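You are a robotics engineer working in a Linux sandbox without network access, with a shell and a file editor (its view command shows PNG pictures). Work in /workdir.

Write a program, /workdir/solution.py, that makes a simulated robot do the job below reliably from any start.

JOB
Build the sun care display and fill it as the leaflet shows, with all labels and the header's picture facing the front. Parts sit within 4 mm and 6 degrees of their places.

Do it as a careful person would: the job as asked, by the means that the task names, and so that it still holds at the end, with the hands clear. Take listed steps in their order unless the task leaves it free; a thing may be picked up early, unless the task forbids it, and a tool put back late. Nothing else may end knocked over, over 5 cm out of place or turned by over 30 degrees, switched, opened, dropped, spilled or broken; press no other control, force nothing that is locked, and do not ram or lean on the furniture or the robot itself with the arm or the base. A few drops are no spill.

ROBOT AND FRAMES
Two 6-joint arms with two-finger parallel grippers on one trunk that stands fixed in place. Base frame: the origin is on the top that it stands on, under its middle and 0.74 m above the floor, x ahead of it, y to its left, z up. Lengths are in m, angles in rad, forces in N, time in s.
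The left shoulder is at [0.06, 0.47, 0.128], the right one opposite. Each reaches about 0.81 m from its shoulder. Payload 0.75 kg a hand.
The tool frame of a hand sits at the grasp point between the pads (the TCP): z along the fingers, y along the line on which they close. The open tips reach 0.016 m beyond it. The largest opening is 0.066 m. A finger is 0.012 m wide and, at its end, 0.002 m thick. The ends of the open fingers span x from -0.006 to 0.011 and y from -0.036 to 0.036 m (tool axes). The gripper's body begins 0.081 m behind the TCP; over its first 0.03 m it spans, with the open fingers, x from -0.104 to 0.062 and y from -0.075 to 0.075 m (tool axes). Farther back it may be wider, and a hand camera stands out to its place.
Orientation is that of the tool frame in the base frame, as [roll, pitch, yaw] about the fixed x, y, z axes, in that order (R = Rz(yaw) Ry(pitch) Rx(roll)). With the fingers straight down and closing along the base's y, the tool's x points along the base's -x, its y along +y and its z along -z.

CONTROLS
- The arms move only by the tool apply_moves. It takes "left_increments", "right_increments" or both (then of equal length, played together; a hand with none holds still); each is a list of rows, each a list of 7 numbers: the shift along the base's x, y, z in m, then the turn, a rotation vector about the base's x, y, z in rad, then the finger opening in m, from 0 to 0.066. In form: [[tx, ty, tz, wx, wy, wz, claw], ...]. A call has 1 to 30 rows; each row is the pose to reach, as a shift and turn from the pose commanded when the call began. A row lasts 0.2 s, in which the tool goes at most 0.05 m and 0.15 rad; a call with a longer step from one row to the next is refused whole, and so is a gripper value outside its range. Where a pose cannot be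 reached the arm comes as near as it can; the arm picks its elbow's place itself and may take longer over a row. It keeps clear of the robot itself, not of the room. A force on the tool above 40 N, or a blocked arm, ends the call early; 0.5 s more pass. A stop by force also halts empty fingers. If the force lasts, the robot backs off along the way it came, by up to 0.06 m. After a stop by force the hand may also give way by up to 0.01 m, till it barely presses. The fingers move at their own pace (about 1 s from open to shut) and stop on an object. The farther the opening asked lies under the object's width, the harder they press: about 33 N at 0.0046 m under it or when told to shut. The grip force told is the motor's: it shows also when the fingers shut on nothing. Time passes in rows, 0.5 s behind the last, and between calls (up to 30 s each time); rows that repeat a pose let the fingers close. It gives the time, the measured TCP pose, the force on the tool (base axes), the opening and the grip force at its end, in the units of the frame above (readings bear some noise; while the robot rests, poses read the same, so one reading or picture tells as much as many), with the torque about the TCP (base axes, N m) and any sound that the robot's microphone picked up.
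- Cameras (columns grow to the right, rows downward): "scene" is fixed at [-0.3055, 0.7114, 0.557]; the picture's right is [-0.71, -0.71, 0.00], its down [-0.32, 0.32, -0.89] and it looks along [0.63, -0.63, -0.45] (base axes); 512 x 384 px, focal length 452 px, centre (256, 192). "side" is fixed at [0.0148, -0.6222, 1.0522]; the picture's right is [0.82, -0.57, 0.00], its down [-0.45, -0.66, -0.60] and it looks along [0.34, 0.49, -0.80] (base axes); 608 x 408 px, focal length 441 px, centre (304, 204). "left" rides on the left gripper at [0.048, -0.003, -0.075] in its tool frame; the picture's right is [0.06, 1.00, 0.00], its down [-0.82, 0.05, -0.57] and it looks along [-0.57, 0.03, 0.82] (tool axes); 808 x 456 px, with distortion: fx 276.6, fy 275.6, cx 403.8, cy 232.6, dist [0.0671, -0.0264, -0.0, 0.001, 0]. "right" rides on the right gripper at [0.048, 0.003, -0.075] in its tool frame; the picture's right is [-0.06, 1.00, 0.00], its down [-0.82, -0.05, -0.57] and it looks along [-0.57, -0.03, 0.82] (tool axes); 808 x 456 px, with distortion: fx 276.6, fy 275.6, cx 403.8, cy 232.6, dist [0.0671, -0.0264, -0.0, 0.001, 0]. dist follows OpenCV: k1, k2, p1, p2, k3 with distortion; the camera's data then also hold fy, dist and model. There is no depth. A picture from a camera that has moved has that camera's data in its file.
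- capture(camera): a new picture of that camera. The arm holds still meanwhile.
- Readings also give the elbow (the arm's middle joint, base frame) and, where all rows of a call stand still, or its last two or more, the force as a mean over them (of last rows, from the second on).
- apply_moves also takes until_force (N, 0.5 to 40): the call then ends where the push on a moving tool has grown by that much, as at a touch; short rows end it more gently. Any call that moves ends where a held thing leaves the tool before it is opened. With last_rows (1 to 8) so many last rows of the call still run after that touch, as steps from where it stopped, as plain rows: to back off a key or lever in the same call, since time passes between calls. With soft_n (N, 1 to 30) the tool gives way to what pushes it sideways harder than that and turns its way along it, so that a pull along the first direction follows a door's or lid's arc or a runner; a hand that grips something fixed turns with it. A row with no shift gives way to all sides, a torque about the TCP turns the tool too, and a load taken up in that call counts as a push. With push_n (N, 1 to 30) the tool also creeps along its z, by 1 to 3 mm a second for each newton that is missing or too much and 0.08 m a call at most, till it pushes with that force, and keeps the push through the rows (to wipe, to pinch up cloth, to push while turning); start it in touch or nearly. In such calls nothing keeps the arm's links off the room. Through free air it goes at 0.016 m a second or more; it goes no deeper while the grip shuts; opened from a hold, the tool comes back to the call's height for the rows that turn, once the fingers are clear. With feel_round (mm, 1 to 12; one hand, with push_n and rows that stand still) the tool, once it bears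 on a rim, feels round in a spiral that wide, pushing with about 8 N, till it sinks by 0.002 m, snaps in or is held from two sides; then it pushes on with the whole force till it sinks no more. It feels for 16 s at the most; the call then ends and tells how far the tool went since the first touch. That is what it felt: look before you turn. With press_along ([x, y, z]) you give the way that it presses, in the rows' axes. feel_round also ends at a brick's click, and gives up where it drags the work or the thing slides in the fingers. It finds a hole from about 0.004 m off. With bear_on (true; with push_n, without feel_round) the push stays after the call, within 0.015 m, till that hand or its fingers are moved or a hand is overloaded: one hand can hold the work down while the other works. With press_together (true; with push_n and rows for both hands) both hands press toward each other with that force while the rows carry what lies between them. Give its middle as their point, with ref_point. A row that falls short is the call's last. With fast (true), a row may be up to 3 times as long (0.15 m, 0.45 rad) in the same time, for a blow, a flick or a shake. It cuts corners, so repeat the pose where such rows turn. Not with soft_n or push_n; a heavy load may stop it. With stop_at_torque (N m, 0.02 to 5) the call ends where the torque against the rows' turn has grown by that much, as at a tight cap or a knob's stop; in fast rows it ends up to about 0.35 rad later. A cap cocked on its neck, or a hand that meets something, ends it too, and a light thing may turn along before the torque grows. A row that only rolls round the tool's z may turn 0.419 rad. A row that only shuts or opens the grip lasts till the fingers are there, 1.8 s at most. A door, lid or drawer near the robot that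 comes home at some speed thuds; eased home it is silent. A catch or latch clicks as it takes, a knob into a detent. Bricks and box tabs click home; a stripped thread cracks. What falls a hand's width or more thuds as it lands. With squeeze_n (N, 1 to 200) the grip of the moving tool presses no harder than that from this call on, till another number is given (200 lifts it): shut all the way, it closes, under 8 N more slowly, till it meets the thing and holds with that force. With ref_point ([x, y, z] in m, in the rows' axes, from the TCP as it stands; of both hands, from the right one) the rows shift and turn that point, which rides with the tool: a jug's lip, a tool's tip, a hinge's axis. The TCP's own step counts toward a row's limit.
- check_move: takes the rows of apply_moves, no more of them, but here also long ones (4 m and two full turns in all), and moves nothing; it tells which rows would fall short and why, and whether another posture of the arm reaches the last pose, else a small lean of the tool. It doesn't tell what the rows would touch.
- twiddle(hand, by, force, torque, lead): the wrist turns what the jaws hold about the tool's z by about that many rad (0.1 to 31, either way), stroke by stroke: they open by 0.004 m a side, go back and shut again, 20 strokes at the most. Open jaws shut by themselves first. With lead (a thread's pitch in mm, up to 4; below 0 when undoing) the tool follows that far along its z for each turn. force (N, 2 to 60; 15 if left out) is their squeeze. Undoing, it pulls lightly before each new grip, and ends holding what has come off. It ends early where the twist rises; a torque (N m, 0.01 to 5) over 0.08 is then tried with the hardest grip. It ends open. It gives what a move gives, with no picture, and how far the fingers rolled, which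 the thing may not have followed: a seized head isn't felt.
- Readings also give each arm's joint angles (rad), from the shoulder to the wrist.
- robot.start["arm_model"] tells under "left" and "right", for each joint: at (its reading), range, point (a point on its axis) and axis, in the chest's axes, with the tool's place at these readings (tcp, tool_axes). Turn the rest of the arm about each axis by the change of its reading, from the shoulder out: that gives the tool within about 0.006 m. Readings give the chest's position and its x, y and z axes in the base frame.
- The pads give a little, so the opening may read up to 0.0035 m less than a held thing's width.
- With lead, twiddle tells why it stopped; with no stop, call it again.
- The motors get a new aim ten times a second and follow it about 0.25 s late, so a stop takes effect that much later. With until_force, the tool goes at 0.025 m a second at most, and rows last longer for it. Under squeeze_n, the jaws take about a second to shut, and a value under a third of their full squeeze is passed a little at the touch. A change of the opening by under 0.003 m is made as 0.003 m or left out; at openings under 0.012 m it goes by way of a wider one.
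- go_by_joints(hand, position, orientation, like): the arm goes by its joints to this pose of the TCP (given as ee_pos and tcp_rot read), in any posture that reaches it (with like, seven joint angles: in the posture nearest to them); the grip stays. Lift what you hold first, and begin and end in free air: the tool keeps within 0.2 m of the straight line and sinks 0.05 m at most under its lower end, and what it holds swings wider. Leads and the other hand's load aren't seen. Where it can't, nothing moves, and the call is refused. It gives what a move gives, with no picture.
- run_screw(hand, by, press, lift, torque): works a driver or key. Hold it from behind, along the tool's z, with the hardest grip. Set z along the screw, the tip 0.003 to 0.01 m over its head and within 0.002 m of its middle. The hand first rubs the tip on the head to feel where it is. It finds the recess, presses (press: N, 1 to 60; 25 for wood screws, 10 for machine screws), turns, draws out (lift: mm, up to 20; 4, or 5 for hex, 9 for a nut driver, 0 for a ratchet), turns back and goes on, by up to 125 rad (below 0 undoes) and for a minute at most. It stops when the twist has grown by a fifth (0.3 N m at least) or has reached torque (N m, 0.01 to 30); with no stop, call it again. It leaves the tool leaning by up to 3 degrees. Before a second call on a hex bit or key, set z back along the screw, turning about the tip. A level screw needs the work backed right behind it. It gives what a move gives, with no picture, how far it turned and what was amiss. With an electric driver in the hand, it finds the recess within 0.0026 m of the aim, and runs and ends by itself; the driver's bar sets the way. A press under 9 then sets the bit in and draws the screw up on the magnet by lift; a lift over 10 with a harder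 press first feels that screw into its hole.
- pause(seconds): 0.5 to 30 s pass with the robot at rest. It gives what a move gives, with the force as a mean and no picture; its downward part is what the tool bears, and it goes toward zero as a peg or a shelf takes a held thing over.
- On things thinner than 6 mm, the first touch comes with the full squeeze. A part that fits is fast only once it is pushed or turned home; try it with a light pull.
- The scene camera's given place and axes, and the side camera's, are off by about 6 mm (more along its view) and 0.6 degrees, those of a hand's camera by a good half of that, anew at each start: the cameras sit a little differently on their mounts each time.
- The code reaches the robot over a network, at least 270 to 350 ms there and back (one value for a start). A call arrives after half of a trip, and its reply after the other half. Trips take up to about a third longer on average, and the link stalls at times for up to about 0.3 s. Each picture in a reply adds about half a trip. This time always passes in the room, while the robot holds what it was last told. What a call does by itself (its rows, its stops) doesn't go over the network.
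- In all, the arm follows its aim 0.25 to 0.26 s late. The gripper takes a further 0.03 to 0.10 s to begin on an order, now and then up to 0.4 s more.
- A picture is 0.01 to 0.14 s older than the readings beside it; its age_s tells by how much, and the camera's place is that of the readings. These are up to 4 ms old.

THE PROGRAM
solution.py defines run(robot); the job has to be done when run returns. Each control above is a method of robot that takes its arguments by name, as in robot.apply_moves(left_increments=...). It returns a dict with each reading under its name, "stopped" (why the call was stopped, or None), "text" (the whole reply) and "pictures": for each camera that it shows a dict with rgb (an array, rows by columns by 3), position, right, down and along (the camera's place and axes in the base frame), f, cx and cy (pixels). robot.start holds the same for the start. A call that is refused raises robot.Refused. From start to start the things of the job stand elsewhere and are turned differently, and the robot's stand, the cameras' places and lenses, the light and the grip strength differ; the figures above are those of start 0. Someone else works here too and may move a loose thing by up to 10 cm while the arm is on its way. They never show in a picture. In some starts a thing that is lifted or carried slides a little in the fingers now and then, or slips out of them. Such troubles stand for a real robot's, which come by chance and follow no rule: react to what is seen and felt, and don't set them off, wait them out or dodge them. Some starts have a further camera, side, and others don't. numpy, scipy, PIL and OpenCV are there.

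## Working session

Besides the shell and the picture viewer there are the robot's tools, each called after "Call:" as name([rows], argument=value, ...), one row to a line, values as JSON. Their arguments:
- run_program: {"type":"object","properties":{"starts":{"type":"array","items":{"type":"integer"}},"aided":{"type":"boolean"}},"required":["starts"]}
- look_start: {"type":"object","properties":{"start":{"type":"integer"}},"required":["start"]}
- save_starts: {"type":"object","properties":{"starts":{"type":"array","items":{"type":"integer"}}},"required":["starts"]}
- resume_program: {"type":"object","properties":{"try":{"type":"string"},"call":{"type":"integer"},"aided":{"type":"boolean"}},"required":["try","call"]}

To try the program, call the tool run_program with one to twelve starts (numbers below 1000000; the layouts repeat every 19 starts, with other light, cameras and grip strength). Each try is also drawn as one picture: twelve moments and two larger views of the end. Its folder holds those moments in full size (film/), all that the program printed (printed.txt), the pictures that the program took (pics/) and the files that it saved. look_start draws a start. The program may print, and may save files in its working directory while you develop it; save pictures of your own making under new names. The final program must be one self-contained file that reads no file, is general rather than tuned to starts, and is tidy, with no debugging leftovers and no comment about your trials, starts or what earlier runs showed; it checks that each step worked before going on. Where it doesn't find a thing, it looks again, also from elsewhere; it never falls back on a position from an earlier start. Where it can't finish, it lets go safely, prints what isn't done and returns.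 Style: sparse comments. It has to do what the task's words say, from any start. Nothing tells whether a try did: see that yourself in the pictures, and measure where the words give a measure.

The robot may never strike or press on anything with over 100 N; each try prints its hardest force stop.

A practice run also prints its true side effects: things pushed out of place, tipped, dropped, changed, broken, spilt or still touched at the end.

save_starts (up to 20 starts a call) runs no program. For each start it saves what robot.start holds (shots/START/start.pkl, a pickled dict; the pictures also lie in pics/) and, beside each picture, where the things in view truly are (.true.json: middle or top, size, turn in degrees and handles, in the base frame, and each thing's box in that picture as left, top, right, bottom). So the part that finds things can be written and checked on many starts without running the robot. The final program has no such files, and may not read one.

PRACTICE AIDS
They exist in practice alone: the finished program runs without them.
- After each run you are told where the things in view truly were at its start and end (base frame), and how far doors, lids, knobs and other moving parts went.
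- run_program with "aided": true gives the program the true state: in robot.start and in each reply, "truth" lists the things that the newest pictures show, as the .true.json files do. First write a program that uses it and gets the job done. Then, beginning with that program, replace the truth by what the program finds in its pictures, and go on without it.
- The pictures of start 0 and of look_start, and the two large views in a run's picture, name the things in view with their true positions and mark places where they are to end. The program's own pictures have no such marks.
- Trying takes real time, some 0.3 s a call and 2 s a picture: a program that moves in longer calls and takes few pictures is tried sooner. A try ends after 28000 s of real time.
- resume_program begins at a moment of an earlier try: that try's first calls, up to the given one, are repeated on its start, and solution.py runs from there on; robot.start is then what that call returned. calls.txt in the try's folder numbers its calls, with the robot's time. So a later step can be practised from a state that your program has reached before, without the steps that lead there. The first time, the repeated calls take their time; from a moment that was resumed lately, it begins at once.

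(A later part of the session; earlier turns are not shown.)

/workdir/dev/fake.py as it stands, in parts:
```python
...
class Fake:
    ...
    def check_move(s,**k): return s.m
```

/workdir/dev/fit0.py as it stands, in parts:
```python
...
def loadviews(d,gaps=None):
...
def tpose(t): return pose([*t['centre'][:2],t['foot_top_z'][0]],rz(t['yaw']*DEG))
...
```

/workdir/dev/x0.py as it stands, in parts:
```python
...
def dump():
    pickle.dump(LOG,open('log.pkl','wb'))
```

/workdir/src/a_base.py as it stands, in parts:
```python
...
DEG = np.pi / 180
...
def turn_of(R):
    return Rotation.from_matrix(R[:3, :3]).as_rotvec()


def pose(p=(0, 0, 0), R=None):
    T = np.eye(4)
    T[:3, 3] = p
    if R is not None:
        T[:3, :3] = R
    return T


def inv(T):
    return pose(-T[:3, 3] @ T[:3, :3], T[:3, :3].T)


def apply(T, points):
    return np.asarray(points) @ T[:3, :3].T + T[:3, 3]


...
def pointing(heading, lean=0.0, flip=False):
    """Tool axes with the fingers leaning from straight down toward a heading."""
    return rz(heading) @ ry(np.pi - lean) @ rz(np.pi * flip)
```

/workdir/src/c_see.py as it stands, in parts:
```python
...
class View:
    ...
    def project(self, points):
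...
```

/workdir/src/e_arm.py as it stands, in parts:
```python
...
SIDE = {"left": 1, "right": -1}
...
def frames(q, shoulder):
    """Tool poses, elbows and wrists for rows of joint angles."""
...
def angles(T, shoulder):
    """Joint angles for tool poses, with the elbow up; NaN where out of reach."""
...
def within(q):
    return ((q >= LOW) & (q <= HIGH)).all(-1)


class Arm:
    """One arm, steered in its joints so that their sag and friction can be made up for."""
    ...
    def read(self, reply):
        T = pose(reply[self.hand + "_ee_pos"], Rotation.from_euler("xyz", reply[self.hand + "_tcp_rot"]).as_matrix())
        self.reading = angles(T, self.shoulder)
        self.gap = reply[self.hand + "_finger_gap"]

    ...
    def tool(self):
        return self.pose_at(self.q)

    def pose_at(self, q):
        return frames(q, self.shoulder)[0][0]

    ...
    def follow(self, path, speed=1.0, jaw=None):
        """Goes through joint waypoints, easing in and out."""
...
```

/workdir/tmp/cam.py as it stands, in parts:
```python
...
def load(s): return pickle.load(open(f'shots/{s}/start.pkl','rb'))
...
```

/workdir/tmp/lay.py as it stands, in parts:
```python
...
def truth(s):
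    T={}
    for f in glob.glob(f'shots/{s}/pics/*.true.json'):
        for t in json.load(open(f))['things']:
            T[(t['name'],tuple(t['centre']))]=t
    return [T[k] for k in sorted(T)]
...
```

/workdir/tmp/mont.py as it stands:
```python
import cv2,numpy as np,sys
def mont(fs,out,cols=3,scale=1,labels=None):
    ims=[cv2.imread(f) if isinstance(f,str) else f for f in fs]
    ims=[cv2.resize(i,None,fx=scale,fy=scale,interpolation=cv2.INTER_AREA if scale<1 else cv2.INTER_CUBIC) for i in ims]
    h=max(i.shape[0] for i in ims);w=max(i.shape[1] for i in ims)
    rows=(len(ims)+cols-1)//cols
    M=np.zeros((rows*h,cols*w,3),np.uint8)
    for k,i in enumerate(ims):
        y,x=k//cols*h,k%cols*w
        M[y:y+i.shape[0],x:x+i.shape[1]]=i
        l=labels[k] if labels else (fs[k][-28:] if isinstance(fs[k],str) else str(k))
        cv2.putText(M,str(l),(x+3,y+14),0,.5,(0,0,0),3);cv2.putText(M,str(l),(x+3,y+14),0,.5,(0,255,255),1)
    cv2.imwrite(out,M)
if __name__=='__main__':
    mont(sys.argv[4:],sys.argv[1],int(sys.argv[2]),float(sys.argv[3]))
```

Call:
run_program(starts=[8,13], aided=true)

```text
start 8: the program ran to its end; ended at 274 s after 138 calls; force stops 0; side effects: none; picture: runs/007_start8/film.png
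truly, at the start (base frame, m): shelf support middle [0.326, 0.433, 0.044], turned -89.0 degrees; shelf support middle [0.326, 0.373, 0.044], turned -89.0 degrees; display shelf middle [0.193, -0.322, 0.007], turned 94.0 degrees; header board middle [0.557, 0.137, 0.108], turned -88.0 degrees; sun topper middle [0.327, 0.278, 0.04], turned -89.0 degrees; yellow tester tube middle [0.346, -0.477, 0.056], turned 166.0 degrees; orange tester tube middle [0.479, -0.093, 0.056], turned 68.0 degrees; blue tester tube middle [0.492, -0.286, 0.056], turned 63.0 degrees; green tester bottle middle [0.331, -0.246, 0.044], turned -149.0 degrees; white tester bottle middle [0.422, -0.334, 0.044], turned 2.0 degrees; cooling mask carton middle [0.426, -0.558, 0.041], turned -128.0 degrees; lip balm stick middle [0.498, -0.404, 0.035], turned 171.0 degrees; lip balm stick middle [0.571, -0.051, 0.035], turned 76.0 degrees; display plinth middle [0.335, -0.02, 0.013], turned -90.0 degrees; slotted part holder middle [0.326, 0.343, 0.011], turned -89.0 degrees; slotted board holder middle [0.561, 0.137, 0.011], turned -88.0 degrees
truly, at the end (base frame, m): shelf support middle [0.326, 0.433, 0.044], turned -89.0 degrees; shelf support middle [0.326, 0.373, 0.044], turned -89.0 degrees; display shelf middle [0.193, -0.322, 0.007], turned 94.0 degrees; header board middle [0.557, 0.137, 0.108], turned -88.0 degrees; sun topper middle [0.327, 0.278, 0.04], turned -89.0 degrees; yellow tester tube middle [0.346, -0.477, 0.056], turned 166.0 degrees; orange tester tube middle [0.479, -0.093, 0.056], turned 68.0 degrees; blue tester tube middle [0.492, -0.286, 0.056], turned 63.0 degrees; green tester bottle middle [0.331, -0.246, 0.044], turned -149.0 degrees; white tester bottle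 middle [0.422, -0.334, 0.044], turned 2.0 degrees; cooling mask carton middle [0.426, -0.558, 0.041], turned -128.0 degrees; lip balm stick middle [0.498, -0.404, 0.035], turned 171.0 degrees; lip balm stick middle [0.571, -0.051, 0.035], turned 76.0 degrees; display plinth middle [0.335, -0.02, 0.013], turned -90.0 degrees; slotted part holder middle [0.326, 0.343, 0.011], turned -89.0 degrees; slotted board holder middle [0.561, 0.137, 0.011], turned -88.0 degrees
-0.2 (0.08, 0.1)  0.03 m  (0.16, 0.2) ok (0.08, 0.2)  0.023 m (0, 0.2)  0.108 m (0.08, 0.3)  0.02 m  
-0.15000000000000002 (0.08, 0.1)  0.03 m  (0.16, 0.2) ok (0.08, 0.2)  0.023 m (0, 0.2)  0.108 m (0.08, 0.3)  0.02 m  
-0.10000000000000003 (0.08, 0.1)  0.03 m  (0.16, 0.2) ok (0.08, 0.2)  0.023 m (0, 0.2)  0.108 m (0.08, 0.3)  0.02 m  
-0.050000000000000044 (0.08, 0.1)  0.03 m  (0.16, 0.2) ok (0.08, 0.2)  0.023 m (0, 0.2)  0.108 m (0.08, 0.3)  0.02 m  
-5.551115123125783e-17 (0.08, 0.1)  0.03 m  (0.16, 0.2)  0.039 m (0.08, 0.2)  0.023 m (0, 0.2)  0.108 m (0.08, 0.3)  0.02 m

start 13: the program ran to its end; ended at 304 s after 151 calls; force stops 0; side effects: none; picture: runs/007_start13/film.png
truly, at the start (base frame, m): shelf support middle [0.354, 0.434, 0.044], turned -107.0 degrees; shelf support middle [0.337, 0.377, 0.044], turned -107.0 degrees; display shelf middle [0.083, -0.192, 0.007], turned 85.0 degrees; header board middle [0.52, 0.178, 0.108], turned -62.0 degrees; sun topper middle [0.309, 0.286, 0.04], turned -107.0 degrees; yellow tester tube middle [0.45, -0.38, 0.056], turned -107.0 degrees; orange tester tube middle [0.285, -0.304, 0.056], turned 119.0 degrees; blue tester tube middle [0.358, -0.22, 0.056], turned 58.0 degrees; green tester bottle middle [0.444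, -0.026, 0.044], turned 103.0 degrees; white tester bottle middle [0.371, -0.376, 0.044], turned 0.0 degrees; cooling mask carton middle [0.252, -0.423, 0.041], turned 128.0 degrees; lip balm stick middle [0.404, -0.438, 0.035], turned -2.0 degrees; lip balm stick middle [0.278, -0.226, 0.035], turned 106.0 degrees; display plinth middle [0.285, 0.03, 0.013], turned -90.0 degrees; slotted board holder middle [0.523, 0.179, 0.011], turned -62.0 degrees; slotted part holder middle [0.328, 0.348, 0.011], turned -107.0 degrees
truly, at the end (base frame, m): shelf support middle [0.354, 0.434, 0.044], turned -107.0 degrees; shelf support middle [0.337, 0.377, 0.044], turned -107.0 degrees; display shelf middle [0.083, -0.192, 0.007], turned 85.0 degrees; header board middle [0.52, 0.178, 0.108], turned -62.0 degrees; sun topper middle [0.309, 0.286, 0.04], turned -107.0 degrees; yellow tester tube middle [0.45, -0.38, 0.056], turned -107.0 degrees; orange tester tube middle [0.285, -0.304, 0.056], turned 119.0 degrees; blue tester tube middle [0.358, -0.22, 0.056], turned 58.0 degrees; green tester bottle middle [0.444, -0.026, 0.044], turned 103.0 degrees; white tester bottle middle [0.371, -0.376, 0.044], turned 0.0 degrees; cooling mask carton middle [0.252, -0.423, 0.041], turned 128.0 degrees; lip balm stick middle [0.404, -0.438, 0.035], turned -2.0 degrees; lip balm stick middle [0.278, -0.226, 0.035], turned 106.0 degrees; display plinth middle [0.285, 0.03, 0.013], turned -90.0 degrees; slotted part holder middle [0.328, 0.348, 0.011], turned -107.0 degrees; slotted board holder middle [0.523, 0.179, 0.011], turned -62.0 degrees
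apply_moves ["left hand out of reach, approached as far as the arm can: row 16 (row 16: the arm would meet the robot's body; short by 0.01 m and 0.0 rad)"]
apply_moves ["right hand out of reach, approached as far as the arm can: row 17 (row 17: the arm would meet the robot's body; short by 0.016 m and 0.017 rad)"]
apply_moves ["right hand out of reach, approached as far as the arm can: row 12 (row 12: the arm would meet the robot's body; short by 0.02 m and 0.122 rad)"]
apply_moves ["right hand out of reach, approached as far as the arm can: row 2 (row 2: the arm would meet the robot's body; short by 0.01 m and 0.017 rad)"]
apply_moves ["right hand out of reach, approached as far as the arm can: row 2 (row 2: the arm would meet the robot's body; short by 0.006 m and 0.017 rad)"]
-0.2 (0.08, 0.1)  0.03 m  (0.16, 0.2) ok (0.08, 0.2)  0.023 m (0, 0.2)  0.108 m (0.08, 0.3)  0.02 m  
-0.15000000000000002 (0.08, 0.1)  0.03 m  (0.16, 0.2) ok (0.08, 0.2)  0.023 m (0, 0.2)  0.108 m (0.08, 0.3)  0.02 m  
-0.10000000000000003 (0.08, 0.1)  0.03 m  (0.16, 0.2) ok (0.08, 0.2)  0.023 m (0, 0.2)  0.108 m (0.08, 0.3)  0.02 m  
-0.050000000000000044 (0.08, 0.1)  0.03 m  (0.16, 0.2) ok (0.08, 0.2)  0.023 m (0, 0.2)  0.108 m (0.08, 0.3)  0.02 m  
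-5.551115123125783e-17 (0.08, 0.1)  0.03 m  (0.16, 0.2)  0.04 m  (0.08, 0.2)  0.023 m (0, 0.2)  0.108 m (0.08, 0.3)  0.02 m
```

View /workdir/start0/pics/000_side.png

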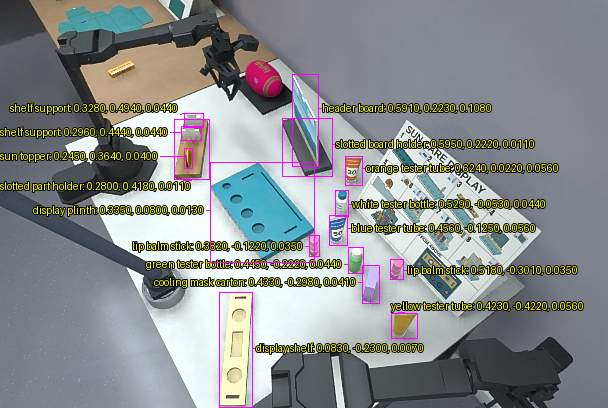

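```bash
cd /workdir && cat > tmp/a.py <<'E'
import pickle,numpy as np
np.set_printoptions(precision=1,suppress=True,linewidth=200)
s=pickle.load(open('shots/0/start.pkl','rb'))
for h in('left','right'):
    print(h,{k:np.round(v,3).tolist() for k,v in s['arm_model'][h].items()})
exec(open('src/a_base.py').read());exec(open('src/b_shape.py').read());exec(open('src/c_see.py').read());exec(open('src/e_arm.py').read())
for d in('007_start8','007_start13'):
    M=pickle.load(open(f'runs/{d}/mov.pkl','rb'))
    for tag in('far','step','line'):
        E=[];Q=[]
        for h,t,g,q,aim,way in M:
            if t!=tag: continue
            sh=np.array([.06,.47*SIDE[h],.128]);A,B=frames([g,q],sh)[0]
            e=(B[:3,3]-A[:3,3])*1e3
            if np.linalg.norm(e)>30: continue
            E.append(e);Q.append(np.r_[(q-g)*1e3,(q-g)*1e3*way])
        E=np.array(E);Q=np.array(Q);print(d,tag,len(E),'mean',E.mean(0),'sd',E.std(0),'q mean',Q[:,:6].mean(0),'overshoot',Q[:,6:].mean(0),'sd',Q[:,:6].std(0))
    L=pickle.load(open(f'runs/{d}/log.pkl','rb'));print([(i,m['tag']) for i,m in enumerate(L[1:])])
E
python3 tmp/a.py; head -c 1500 runs/007_start13/calls.txt
```

```text
1 1.1 s go_by_joints
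2 3.5 s apply_moves
3 7.2 s apply_moves
4 8.5 s go_by_joints
5 10.9 s apply_moves
6 14.0 s apply_moves
7 18.1 s apply_moves
8 19.2 s go_by_joints
9 19.7 s capture
10 22.8 s apply_moves
11 23.2 s capture
12 26.8 s apply_moves
13 27.2 s capture
14 29.1 s apply_moves
15 30.8 s apply_moves
16 32.5 s apply_moves
17 34.2 s apply_moves
18 35.9 s apply_moves
19 37.6 s apply_moves
20 39.9 s apply_moves
21 42.2 s apply_moves
22 44.6 s apply_moves
23 46.9 s apply_moves
24 51.0 s apply_moves
25 51.4 s capture
26 55.8 s apply_moves
27 56.2 s capture
28 60.5 s apply_moves
29 60.9 s capture
30 65.4 s apply_moves
31 65.8 s capture
32 71.4 s apply_moves
33 71.8 s capture
34 75.9 s apply_moves
35 76.5 s capture
36 80.6 s apply_moves
37 81.0 s capture
38 85.1 s apply_moves
39 85.5 s capture
40 89.1 s apply_moves
41 89.5 s capture
42 92.0 s apply_moves
43 92.5 s capture
44 95.7 s apply_moves
45 96.1 s capture
46 99.7 s apply_moves
47 102.8 s apply_moves
48 107.1 s apply_moves
49 108.3 s go_by_joints
50 108.7 s capture
51 111.8 s apply_moves
52 112.2 s capture
53 115.8 s apply_moves
54 116.2 s capture
55 118.1 s apply_moves
56 119.8 s apply_moves
57 121.5 s apply_moves
58 123.2 s apply_moves
59 124.9 s apply_moves
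60 126.7 s apply_moves
61 129.0 s apply_moves
62 131.3 s apply_moves
63 133.6 s apply_moves
64 135.9 s apply_moves
65 139.2 s apply_moves
66 140.4 s go_by_joints
67 140.9 s capture
68 142.4 s apply_moves
69 143.4 s go_by_joints
70 143.9 s capture
71 145.5 s apply_moTraceback (most recent call last):
  File "/workdir/tmp/a.py", line 5, in <module>
    print(h,{k:np.round(v,3).tolist() for k,v in s['arm_model'][h].items()})
               ~~~~~~~~^^^^^
    return _wrapfunc(a, 'round', decimals=decimals, out=out)
    return _wrapit(obj, method, *args, **kwds)
    result = getattr(arr, method)(*args, **kwds)
numpy._core._exceptions._UFuncOutputCastingError: Cannot cast ufunc 'multiply' output from dtype('float64') to dtype('bool') with casting rule 'same_kind'
```

View /workdir/runs/007_start13/film.png

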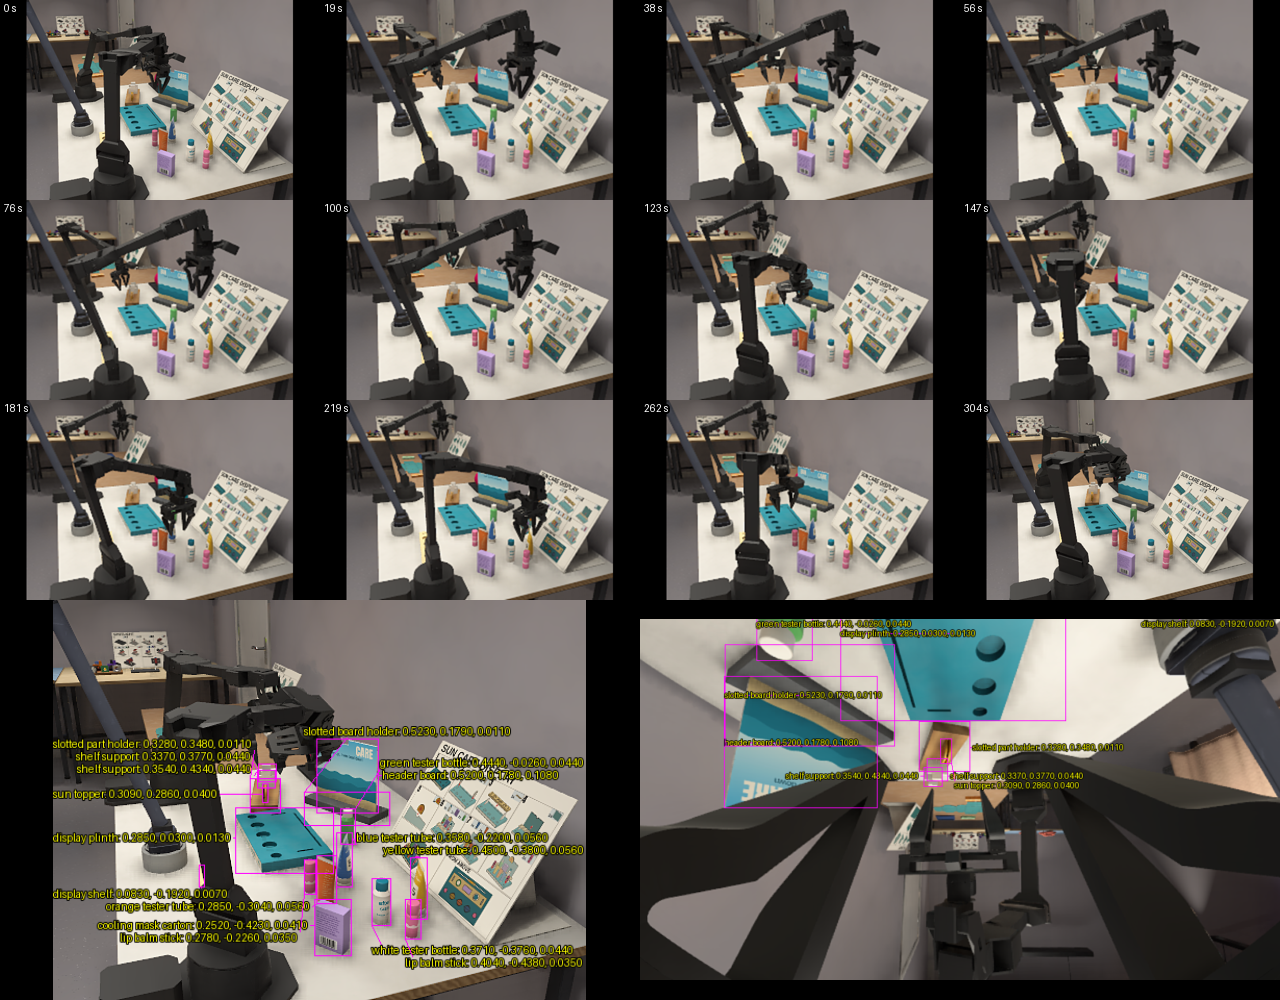

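```bash
cd /workdir && sed -i 's/{k:np.round(v,3).tolist() for k,v in s\[.arm_model.\]\[h\].items()}/s["arm_model"][h]/' tmp/a.py && python3 tmp/a.py; grep -n "go_by\|" runs/007_start13/printed.txt | head
```

```text
left {'at': [0.35517, 0.01693, 0.0, 1.49871, 0.0, 1.63642, 0.3543], 'range': [[-3.05433, 3.05433], [-1.81514, 1.22173], [0.0, 0.0], [0.03491, 3.10669], [-3.05433, 3.05433], [-1.8326, 2.19911], [-3.05433, 3.05433]], 'point': [[0.06, 0.47, -0.048], [0.06, 0.47, 0.0], [0.06, 0.47, 0.0], [0.1206, 0.4475, 0.299], [0.3078, 0.3781, 0.31], [0.4014, 0.3433, 0.3155], [0.4004, 0.3437, 0.2108]], 'axis': [[0.0, 0.0, -1.0], [0.3478, 0.9376, 0.0], [0.0, 0.0, 0.0], [0.3478, 0.9376, 0.0], [-0.9361, 0.3473, -0.0551], [0.3478, 0.9376, -0.0001], [0.0098, -0.0036, 0.9999]], 'slides': [False, False, False, False, False, False, False], 'tcp': [0.3995, 0.344, 0.1158], 'tool_axes': [[-1.0, 0.0002, 0.009], [0.0002, 1.0, 0.0036], [-0.009, 0.0036, -1.0]]}
right {'at': [-0.52063, 0.04032, 0.0, 1.52228, -0.00192, 1.6153, -0.52046], 'range': [[-3.05433, 3.05433], [-1.81514, 1.22173], [0.0, 0.0], [0.03491, 3.10669], [-3.05433, 3.05433], [-1.8326, 2.19911], [-3.05433, 3.05433]], 'point': [[0.06, -0.47, -0.048], [0.06, -0.47, 0.0], [0.06, -0.47, 0.0], [0.1221, -0.5056, 0.2974], [0.2956, -0.6051, 0.299], [0.3823, -0.6548, 0.2999], [0.3789, -0.6531, 0.1952]], 'axis': [[0.0, 0.0, 1.0], [0.4974, 0.8675, 0.0], [0.0, 0.0, 0.0], [0.4974, 0.8675, 0.0], [0.8675, -0.4974, 0.0082], [0.4974, 0.8675, -0.002], [-0.0325, 0.0164, -0.9993]], 'slides': [False, False, False, False, False, False, False], 'tcp': [0.3759, -0.6516, 0.1002], 'tool_axes': [[-0.9995, 0.0007, 0.0317], [0.0012, 0.9999, 0.0163], [-0.0317, 0.0164, -0.9994]]}
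007_start8 far 44 mean [0.5 0.  0.8] sd [1.1 1.3 2.8] q mean [ 0.3  1.  -4.3  0.3  2.   0.8] overshoot [ 0.3  5.8 -3.8 -1.  -1.5 -0.5] sd [4.7 8.5 5.  3.  4.  5.4]
007_start8 step 12 mean [ 0.5  0.3 -0.5] sd [0.8 0.8 0.9] q mean [ 0.5  1.6 -1.   0.5  0.3  1.9] overshoot [-0.4  1.1  0.6  1.1  1.  -1.9] sd [2.8 1.7 2.6 4.3 2.4 4.1]
007_start8 line 8 mean [ 0.2 -0.4 -1. ] sd [0.8 0.5 0.4] q mean [-1.4  1.6  1.  -0.1 -1.3 -1. ] overshoot [ 1.4  0.1 -1.2 -0.1 -0.8 -1.4] sd [1.4 1.6 3.1 3.4 2.7 4.9]
[(0, 'plinth'), (1, 'plinth'), (2, 'plinth'), (3, 'support'), (4, 'support'), (5, 'support'), (6, 'support'), (7, 'topper'), (8, 'topper'), (9, 'topper'), (10, 'topper'), (11, 'header'), (12, 'header'), (13, 'header'), (14, 'plinth'), (15, 'plinth'), (16, 'plinth'), (17, 'shelf'), (18, 'shelf'), (19, 'shelf'), (20, 'yellow'), (21, 'yellow'), (22, 'yellow'), (23, 'orange'), (24, 'blue'), (25, 'blue'), (26, 'blue'), (27, 'green'), (28, 'green'), (29, 'green'), (30, 'white'), (31, 'white'), (32, 'white'), (33, 'cooling'), (34, 'cooling'), (35, 'cooling'), (36, 'lip'), (37, 'lip'), (38, 'lip'), (39, 'hand'), (40, 'hand'), (41, 'hand')]
007_start13 far 42 mean [ 0.6 -0.   0.8] sd [1.  1.2 3.1] q mean [ 0.6  1.9 -5.3 -0.8  2.6  1.5] overshoot [ 0.4  6.7 -2.9 -0.6 -1.2  0.1] sd [3.9 9.  6.5 3.5 7.9 5.9]
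007_start13 step 12 mean [ 1.1 -0.1 -0.3] sd [0.9 0.6 1. ] q mean [-0.2  3.6 -3.7  0.9  0.2 -0.6] overshoot [0.  1.6 3.  2.  2.1 0.4] sd [1.5 3.4 2.7 4.  2.8 3.8]
007_start13 line 8 mean [ 0.8 -0.1 -0.8] sd [0.7 0.4 1. ] q mean [-2.1  4.4 -2.9  3.1  0.8 -4.8] overshoot [2.1 1.5 1.1 1.  1.  1.6] sd [1.5 1.9 1.9 3.7 2.4 3.9]
[(0, 'plinth'), (1, 'plinth'), (2, 'plinth'), (3, 'support'), (4, 'support'), (5, 'support'), (6, 'support'), (7, 'topper'), (8, 'topper'), (9, 'topper'), (10, 'topper'), (11, 'header'), (12, 'header'), (13, 'header'), (14, 'plinth'), (15, 'plinth'), (16, 'plinth'), (17, 'shelf'), (18, 'shelf'), (19, 'shelf'), (20, 'yellow'), (21, 'yellow'), (22, 'yellow'), (23, 'orange'), (24, 'orange'), (25, 'orange'), (26, 'blue'), (27, 'blue'), (28, 'blue'), (29, 'white'), (30, 'white'), (31, 'white'), (32, 'cooling'), (33, 'cooling'), (34, 'cooling'), (35, 'lip'), (36, 'lip'), (37, 'lip'), (38, 'lip'), (39, 'lip'), (40, 'lip'), (41, 'hand'), (42, 'hand'), (43, 'hand')]
1:apply_moves ["left hand out of reach, approached as far as the arm can: row 16 (row 16: the arm would meet the robot's body; short by 0.01 m and 0.0 rad)"]
2:apply_moves ["right hand out of reach, approached as far as the arm can: row 17 (row 17: the arm would meet the robot's body; short by 0.016 m and 0.017 rad)"]
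3:apply_moves ["right hand out of reach, approached as far as the arm can: row 12 (row 12: the arm would meet the robot's body; short by 0.02 m and 0.122 rad)"]
4:apply_moves ["right hand out of reach, approached as far as the arm can: row 2 (row 2: the arm would meet the robot's body; short by 0.01 m and 0.017 rad)"]
5:apply_moves ["right hand out of reach, approached as far as the arm can: row 2 (row 2: the arm would meet the robot's body; short by 0.006 m and 0.017 rad)"]
6:-0.2 (0.08, 0.1)  0.03 m  (0.16, 0.2) ok (0.08, 0.2)  0.023 m (0, 0.2)  0.108 m (0.08, 0.3)  0.02 m  
7:-0.15000000000000002 (0.08, 0.1)  0.03 m  (0.16, 0.2) ok (0.08, 0.2)  0.023 m (0, 0.2)  0.108 m (0.08, 0.3)  0.02 m  
8:-0.10000000000000003 (0.08, 0.1)  0.03 m  (0.16, 0.2) ok (0.08, 0.2)  0.023 m (0, 0.2)  0.108 m (0.08, 0.3)  0.02 m  
9:-0.050000000000000044 (0.08, 0.1)  0.03 m  (0.16, 0.2) ok (0.08, 0.2)  0.023 m (0, 0.2)  0.108 m (0.08, 0.3)  0.02 m  
10:-5.551115123125783e-17 (0.08, 0.1)  0.03 m  (0.16, 0.2)  0.04 m  (0.08, 0.2)  0.023 m (0, 0.2)  0.108 m (0.08, 0.3)  0.02 m  
```

```bash
cd /workdir && cat > dev/probe.py <<'E'


import pickle
def run(robot):
    a=Arm(robot,'right');b=Arm(robot,'left')
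    b.follow([[.6,-.3,1.5,0,1.9,0]])
    a.follow([[.2,-.3,1.5,0,1.9,0]])
    S=a.pose_at(a.aim);out=[]
    def probe(T0,T1,tag):
        q0=angles(T0,a.shoulder)
        if not within(q0): return
        qs=[a.aim+(q0-a.aim)*k/4 for k in(1,2,3,4)]
        Ts=[a.pose_at(q) for q in qs]+[T1]
        try: t=robot.check_move(right_increments=[[*map(float,U[:3,3]-S[:3,3]),*map(float,turn_of(U@inv(S))),.066] for U in Ts])['text']
        except Exception as e: t='REF '+str(e)
        out.append((tag,T0,T1,t))
        if len(out)<4: print(t)
    for az in(0,-30,-60,-90):
        d=np.array([np.cos(az*DEG),np.sin(az*DEG),0])
        for z in(.02,.1,.2,.32):
            for hd,ln in((0,0),(90,0),(180,0),(-90,0),(az+180,30),(az+180,60),(az+90,30),(az+90,60),(az,25)):
                R=pointing(hd*DEG,ln*DEG)
                probe(pose(d*(.32 if az>-80 else .22)+[0,0,z],R),pose([0,0,z],R),('body',az,z,hd,ln))
    for az in(20,80):
        d=np.array([np.cos(az*DEG),np.sin(az*DEG),0]);o=a.shoulder*[1,1,0]
        for z in(.02,.1,.2,.32):
            for hd,ln in((0,0),(90,0),(180,0),(-90,0),(180,20),(180,45),(0,20)):
                R=pointing((hd+az)*DEG,ln*DEG)
                probe(pose(o+d*.28+[0,0,z],R),pose(o+d*.02+[0,0,z],R),('own',az,z,hd,ln))
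    pickle.dump(out,open('probe.pkl','wb'))
E
cat src/a_base.py src/b_shape.py src/c_see.py src/e_arm.py dev/probe.py > solution.py
```

```text
(no output)
```

Call:
run_program(starts=[13], aided=true)

```text
start 13: the program ran to its end; ended at 71 s after 150 calls; force stops 0; side effects: none; picture: runs/008_start13/film.png
truly, at the start (base frame, m): shelf support middle [0.354, 0.434, 0.044], turned -107.0 degrees; shelf support middle [0.337, 0.377, 0.044], turned -107.0 degrees; display shelf middle [0.083, -0.192, 0.007], turned 85.0 degrees; header board middle [0.52, 0.178, 0.108], turned -62.0 degrees; sun topper middle [0.309, 0.286, 0.04], turned -107.0 degrees; yellow tester tube middle [0.45, -0.38, 0.056], turned -107.0 degrees; orange tester tube middle [0.285, -0.304, 0.056], turned 119.0 degrees; blue tester tube middle [0.358, -0.22, 0.056], turned 58.0 degrees; green tester bottle middle [0.444, -0.026, 0.044], turned 103.0 degrees; white tester bottle middle [0.371, -0.376, 0.044], turned 0.0 degrees; cooling mask carton middle [0.252, -0.423, 0.041], turned 128.0 degrees; lip balm stick middle [0.404, -0.438, 0.035], turned -2.0 degrees; lip balm stick middle [0.278, -0.226, 0.035], turned 106.0 degrees; display plinth middle [0.285, 0.03, 0.013], turned -90.0 degrees; slotted board holder middle [0.523, 0.179, 0.011], turned -62.0 degrees; slotted part holder middle [0.328, 0.348, 0.011], turned -107.0 degrees
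truly, at the end (base frame, m): shelf support middle [0.354, 0.434, 0.044], turned -107.0 degrees; shelf support middle [0.337, 0.377, 0.044], turned -107.0 degrees; display shelf middle [0.083, -0.192, 0.007], turned 85.0 degrees; header board middle [0.52, 0.178, 0.108], turned -62.0 degrees; sun topper middle [0.309, 0.286, 0.04], turned -107.0 degrees; yellow tester tube middle [0.45, -0.38, 0.056], turned -107.0 degrees; orange tester tube middle [0.285, -0.304, 0.056], turned 119.0 degrees; blue tester tube middle [0.358, -0.22, 0.056], turned 58.0 degrees; green tester bottle middle [0.444, -0.026, 0.044], turned 103.0 degrees; white tester bottle middle [0.371, -0.376, 0.044], turned 0.0 degrees; cooling mask carton middle [0.252, -0.423, 0.041], turned 128.0 degrees; lip balm stick middle [0.404, -0.438, 0.035], turned -2.0 degrees; lip balm stick middle [0.278, -0.226, 0.035], turned 106.0 degrees; leaflet middle [0.605, -0.307, 0.133], turned -89.0 degrees; slotted part holder middle [0.328, 0.348, 0.011], turned -107.0 degrees; pink rugby ball middle [0.579, 0.493, 0.056], turned 93.0 degrees
right hand would fall short: row 5 (row 5: the arm would meet the robot's body; short by 0.174 m and 0.0 rad; no clear posture reaches the last pose from here)
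right hand would fall short: row 5 (row 5: the arm would meet the robot's body; short by 0.174 m and 0.0 rad; no clear posture reaches the last pose from here)
right hand would fall short: row 5 (row 5: the arm would meet the robot's body; short by 0.171 m and 0.0 rad; no clear posture reaches the last pose from here)
```

```bash
cd /workdir && cat > tmp/a.py <<'E'
import pickle,re,numpy as np
O=pickle.load(open('runs/008_start13/probe.pkl','rb'))
last=None
for tag,T0,T1,t in O:
    if tag[:3]!=last: print();print(tag[:3],end=' ');last=tag[:3]
    m=re.findall(r'row (\d): ([^;]*); short by ([\d.]+) m',t)
    print(f'{tag[3]}/{tag[4]}:',(''.join(('' if r=='5' else 'R'+r+':')+('' if 'body' in w else '?')+str(round(float(d)*1000))+' ' for r,w,d in m[:1]) or t[:30]),end='')
print();print(set(w for o in O for r,w,d in re.findall(r'row (\d): ([^;]*); short by ([\d.]+) m',o[3])))
E
python3 tmp/a.py
```

```text
('body', 0, 0.02) 0/0: 174 90/0: 174 180/0: 171 -90/0: 174 180/30: 71 90/30: 150 90/60: 132 0/25: 257 
('body', 0, 0.1) 0/0: 174 90/0: 174 180/0: 171 -90/0: 174 90/30: 149 90/60: 129 0/25: 255 
('body', 0, 0.2) 90/30: 149 90/60: 133 0/25: 254 
('body', 0, 0.32) 90/30: 149 90/60: 133 
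('body', -30, 0.02) 0/0: 175 90/0: 175 180/0: 174 -90/0: 175 150/30: 73 150/60: 50 -30/25: 257 
('body', -30, 0.1) 0/0: 174 90/0: 175 180/0: 174 -90/0: 175 150/30: 73 150/60: 24 60/30: 203 -30/25: 257 
('body', -30, 0.2) 0/0: 174 90/0: 175 180/0: 174 -90/0: 175 150/30: 74 150/60: 3 60/30: 203 -30/25: 256 
('body', -30, 0.32) 0/0: 174 90/0: 175 180/0: 174 -90/0: 175 150/30: 72 150/60: every row is in reach60/30: 203 60/60: 225 -30/25: 256 
('body', -60, 0.02) 0/0: 241 90/0: 242 180/0: 241 -90/0: 242 120/30: 145 120/60: R4:11 -60/25: R4:5 
('body', -60, 0.1) 0/0: 241 90/0: 242 180/0: 241 -90/0: 242 120/30: 145 120/60: 72 30/30: R4:33 -60/25: R4:4 
('body', -60, 0.2) 0/0: 241 90/0: 242 180/0: 241 -90/0: 242 120/30: 145 120/60: 72 30/30: R4:25 30/60: R3:25 -60/25: R4:4 
('body', -60, 0.32) 0/0: 241 90/0: 242 180/0: 241 -90/0: 242 120/30: 143 120/60: 67 30/30: R4:20 30/60: R3:20 -60/25: R4:3 
('body', -90, 0.02) 0/0: R3:23 90/0: R3:23 180/0: R3:23 -90/0: R3:?29 0/30: R3:92 0/60: R3:119 
('body', -90, 0.1) 0/0: R3:22 90/0: R3:22 180/0: R3:21 -90/0: R3:?25 90/30: R3:50 0/30: R3:82 0/60: R3:105 
('body', -90, 0.2) 0/0: R3:19 90/0: R3:19 180/0: R3:19 -90/0: R3:?22 90/30: R3:43 90/60: R3:87 0/30: R3:71 0/60: R3:93 -90/25: R3:49 
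('body', -90, 0.32) 0/0: R3:17 90/0: R3:17 180/0: R3:17 -90/0: R3:?20 90/30: R3:40 90/60: R3:77 0/30: R3:68 
('own', 20, 0.02) 0/0: 119 90/0: 156 -90/0: 156 0/20: 183 
('own', 20, 0.1) 0/0: 103 90/0: 110 -90/0: 105 0/20: 98 
('own', 20, 0.2) 0/0: every row is in reach90/0: every row is in reach-90/0: every row is in reach0/20: every row is in reach
('own', 20, 0.32) 0/0: ?5 90/0: ?11 -90/0: ?11 0/20: every row is in reach
('own', 80, 0.02) 0/0: R4:20 90/0: R4:22 -90/0: R4:20 0/20: R4:18 
('own', 80, 0.1) 0/0: R4:19 90/0: R4:21 -90/0: R4:19 0/20: R4:18 
('own', 80, 0.2) 0/0: R4:17 90/0: R4:18 -90/0: R4:17 0/20: R4:17 
('own', 80, 0.32) 0/0: R4:17 90/0: R4:16 -90/0: R4:17 0/20: R4:15 
{'joint 5 at its end (1 is at the shoulder)', 'joint 6 at its end (1 is at the shoulder)', "the arm would meet the robot's body"}
```

```bash
cd /workdir && cat > tmp/crop.py <<'E'
exec(open('/workdir/dev/fit0.py').read())
NAMES={'support':'shelf support','topper':'sun topper','header':'header','shelf':'display shelf','yellow':'yellow','orange':'orange','blue':'blue','green':'green','white':'white','cooling':'cooling','lip':'lip','plinth':'display plinth'}
def crop(v,p,r,size=300):
    c=apply(inv(v.cam),p);px=v.project(c);h=int(r*277/c[2]*1.1)
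    M=np.array([[-2*h/size,0,px[0]+h],[0,-2*h/size,px[1]+h]])
    return cv2.warpAffine(v.rgb[:,:,::-1].copy(),M,(size,size),flags=cv2.INTER_CUBIC|cv2.WARP_INVERSE_MAP)
E
cat > tmp/a.py <<'E'
exec(open('/workdir/tmp/crop.py').read())
ims=[]
for d in('007_start8','007_start13'):
    V,S=loadviews('runs/'+d)
    for v in V:
        t=v.m['tag']
        if t in('support','topper'):
            T=max([x for x in S['truth'] if x['name'].startswith(NAMES[t])],key=lambda x:x['centre'][1])
            ims.append(crop(v,np.array(T['centre']),.06,300))
mont(ims,'tmp/a.png',4,1)
E
python3 tmp/a.py; python3 - <<'E'
import sys;sys.path.insert(0,'/workdir/tmp')
from lay import truth
import numpy as np
for s in range(19):
    T=truth(s);o=[]
    for t in T:
        x,y=t['centre'][:2];w=np.degrees(np.arctan2(y+.47,x-.06));r=np.hypot(x-.06,y+.47)
        if t['name'].startswith('display shelf') or (any(k in t['name'] for k in('tester','carton','lip')) and (w>72 or r<.2 or r>.6)): o.append(f"{t['name'].replace('display ','')[:5]}({x:.2f},{y:.2f},{t['yaw']:.0f}|w{w:.0f} r{r:.2f})")
    print(s,*o)
E
```

```text
0 shelf(0.08,-0.23,-124|w85 r0.24) orang(0.62,0.02,-39|w41 r0.75) white(0.53,-0.05,-69|w42 r0.63)
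1 shelf(0.15,-0.12,-96|w75 r0.36) green(0.48,-0.00,-136|w48 r0.63)
2 blue (0.16,-0.06,-45|w76 r0.42) cooli(0.57,-0.04,-121|w40 r0.66) shelf(0.21,-0.30,-76|w47 r0.22) white(0.51,0.00,179|w47 r0.65)
3 shelf(0.30,-0.58,-175|w-25 r0.26) lip b(0.11,-0.12,-143|w82 r0.35) orang(0.17,-0.34,-54|w48 r0.17)
4 shelf(0.28,-0.34,-91|w30 r0.26) yello(0.17,-0.31,-151|w54 r0.20)
5 shelf(0.08,-0.23,-114|w86 r0.24) white(0.49,-0.03,146|w46 r0.61)
6 shelf(0.51,-0.39,90|w10 r0.45) lip b(0.61,-0.06,-68|w36 r0.69)
7 blue (0.09,-0.26,-90|w81 r0.21) shelf(0.28,-0.37,-84|w24 r0.24) orang(0.58,-0.10,151|w35 r0.64)
8 shelf(0.19,-0.32,94|w48 r0.20) lip b(0.57,-0.05,76|w39 r0.66)
9 cooli(0.14,-0.07,157|w78 r0.41) shelf(0.28,-0.44,-92|w8 r0.22) green(0.56,-0.12,-145|w34 r0.61)
10 shelf(0.27,-0.39,-91|w22 r0.23) green(0.09,-0.10,142|w85 r0.37)
11 shelf(0.21,-0.34,-92|w41 r0.20) green(0.03,-0.24,28|w97 r0.23) yello(0.03,-0.09,-81|w94 r0.38)
12 shelf(0.27,-0.41,89|w18 r0.22) lip b(0.07,-0.33,55|w85 r0.14) white(0.15,-0.34,-140|w56 r0.16)
13 cooli(0.25,-0.42,128|w14 r0.20) shelf(0.08,-0.19,85|w85 r0.28)
14 shelf(0.11,-0.30,-5|w74 r0.17) lip b(0.14,-0.20,-94|w74 r0.28)
15 cooli(0.13,-0.22,-74|w75 r0.26) shelf(0.33,-0.41,-164|w13 r0.27) lip b(0.20,0.03,-58|w74 r0.52) white(0.57,-0.09,8|w36 r0.64)
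16 blue (0.14,-0.08,-120|w78 r0.40) shelf(0.26,-0.51,79|w-12 r0.20)
17 shelf(0.27,-0.23,-88|w49 r0.31) lip b(0.18,0.03,146|w76 r0.51) orang(0.51,0.04,-40|w48 r0.68) white(0.16,-0.29,-152|w61 r0.20)
18 blue (0.16,-0.08,114|w76 r0.40) shelf(0.36,-0.44,-10|w5 r0.31) orang(0.56,-0.00,-91|w43 r0.68) white(0.55,-0.07,-93|w39 r0.63)
```

View /workdir/tmp/a.png

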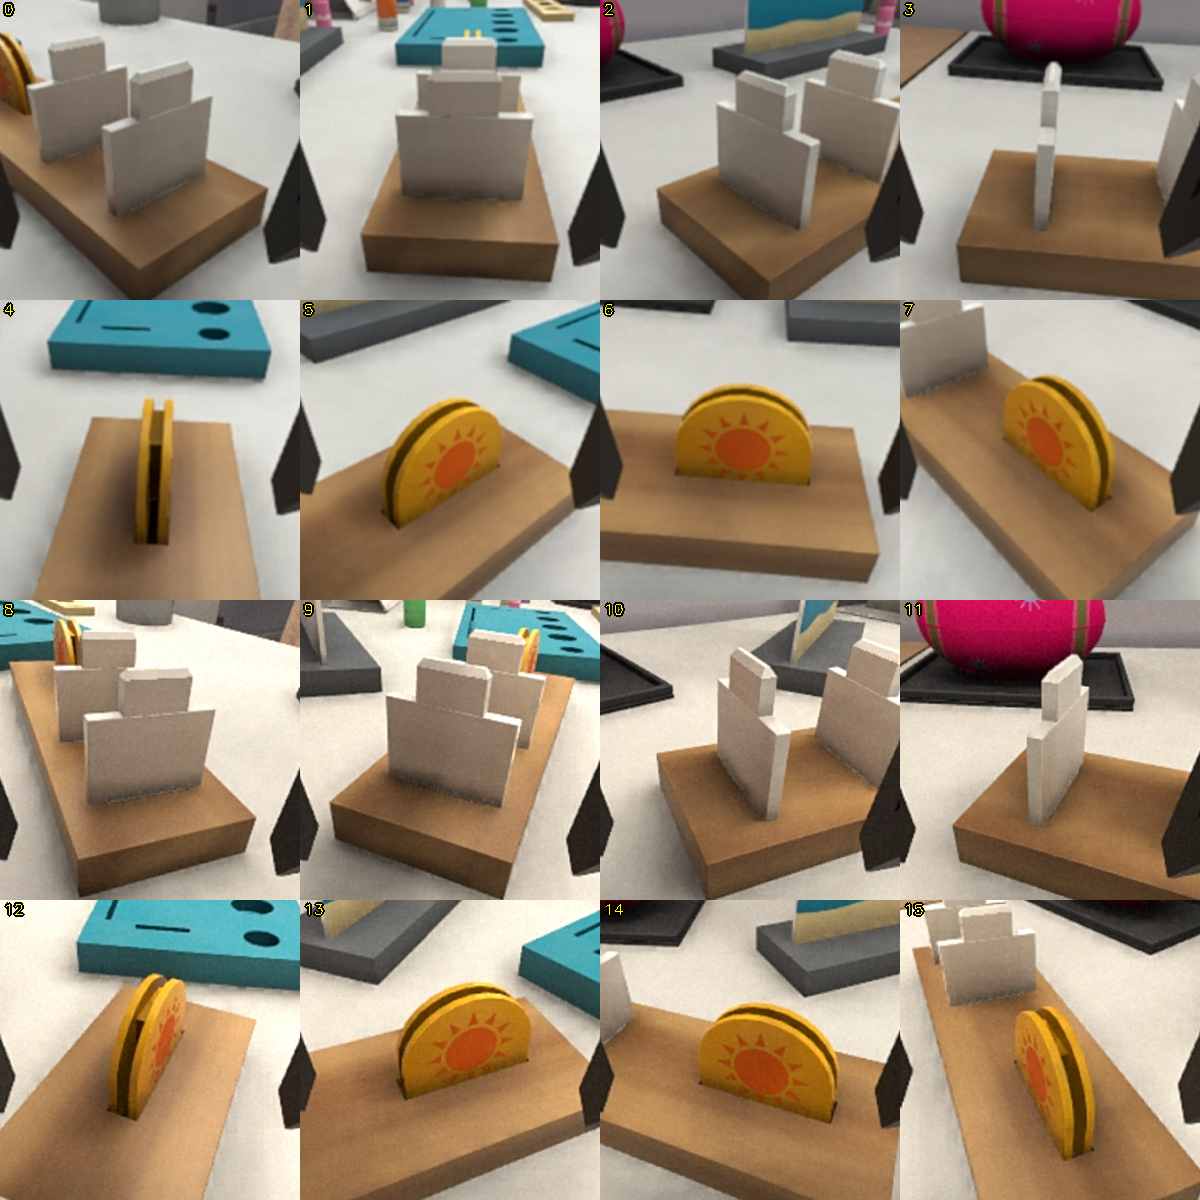

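```bash
cd /workdir && cat > tmp/a.py <<'E'
exec(open('/workdir/tmp/crop.py').read())
ims=[];lab=[]
for d in('007_start8','007_start13'):
    V,S=loadviews('runs/'+d)
    for v in V:
        t=v.m['tag']
        if t in('yellow','orange','blue','green','white','cooling','lip'):
            T=min([x for x in S['truth'] if x['name'].startswith(NAMES[t])],key=lambda x:np.linalg.norm(np.array(x['centre'])-v.tool[:3,3]))
            e=apply(inv(tpose(T)),v.cam[:3,3])
            ims.append((t,crop(v,np.array(T['centre'])+[0,0,.01],.065,200),f'{np.degrees(np.arctan2(e[0],-e[1])):.0f}'))
ims.sort(key=lambda x:x[0])
mont([i[1] for i in ims],'tmp/a.png',8,1,[i[2] for i in ims])
E
python3 tmp/a.py
```

```text
(no output)
```

View /workdir/tmp/a.png

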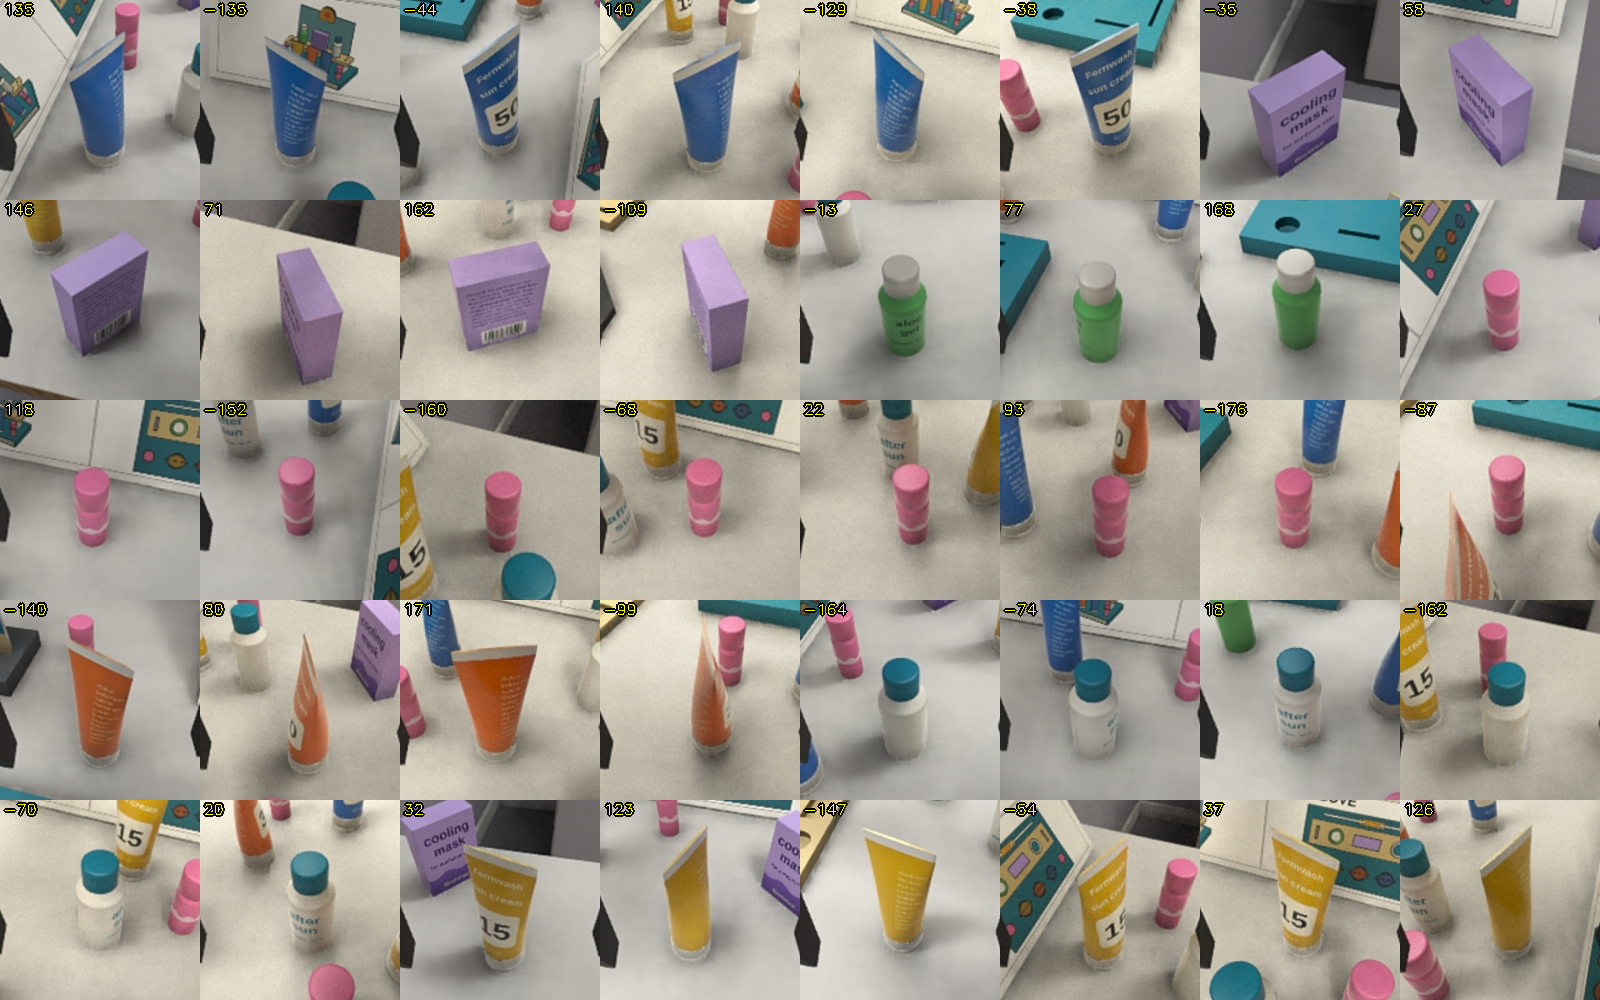

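```bash
cd /workdir && cat > tmp/a.py <<'E'
exec(open('/workdir/tmp/crop.py').read())
ims=[];lab=[]
V,S=loadviews('runs/007_start8');V2,S2=loadviews('runs/007_start13')
for v in (V[17],V[18],V[11],V[13],V2[41],V2[42]):
    ims.append(v.rgb[::-1,::-1,::-1].copy())
mont(ims,'tmp/a.png',2,1)
E
python3 tmp/a.py
```

```text
(no output)
```

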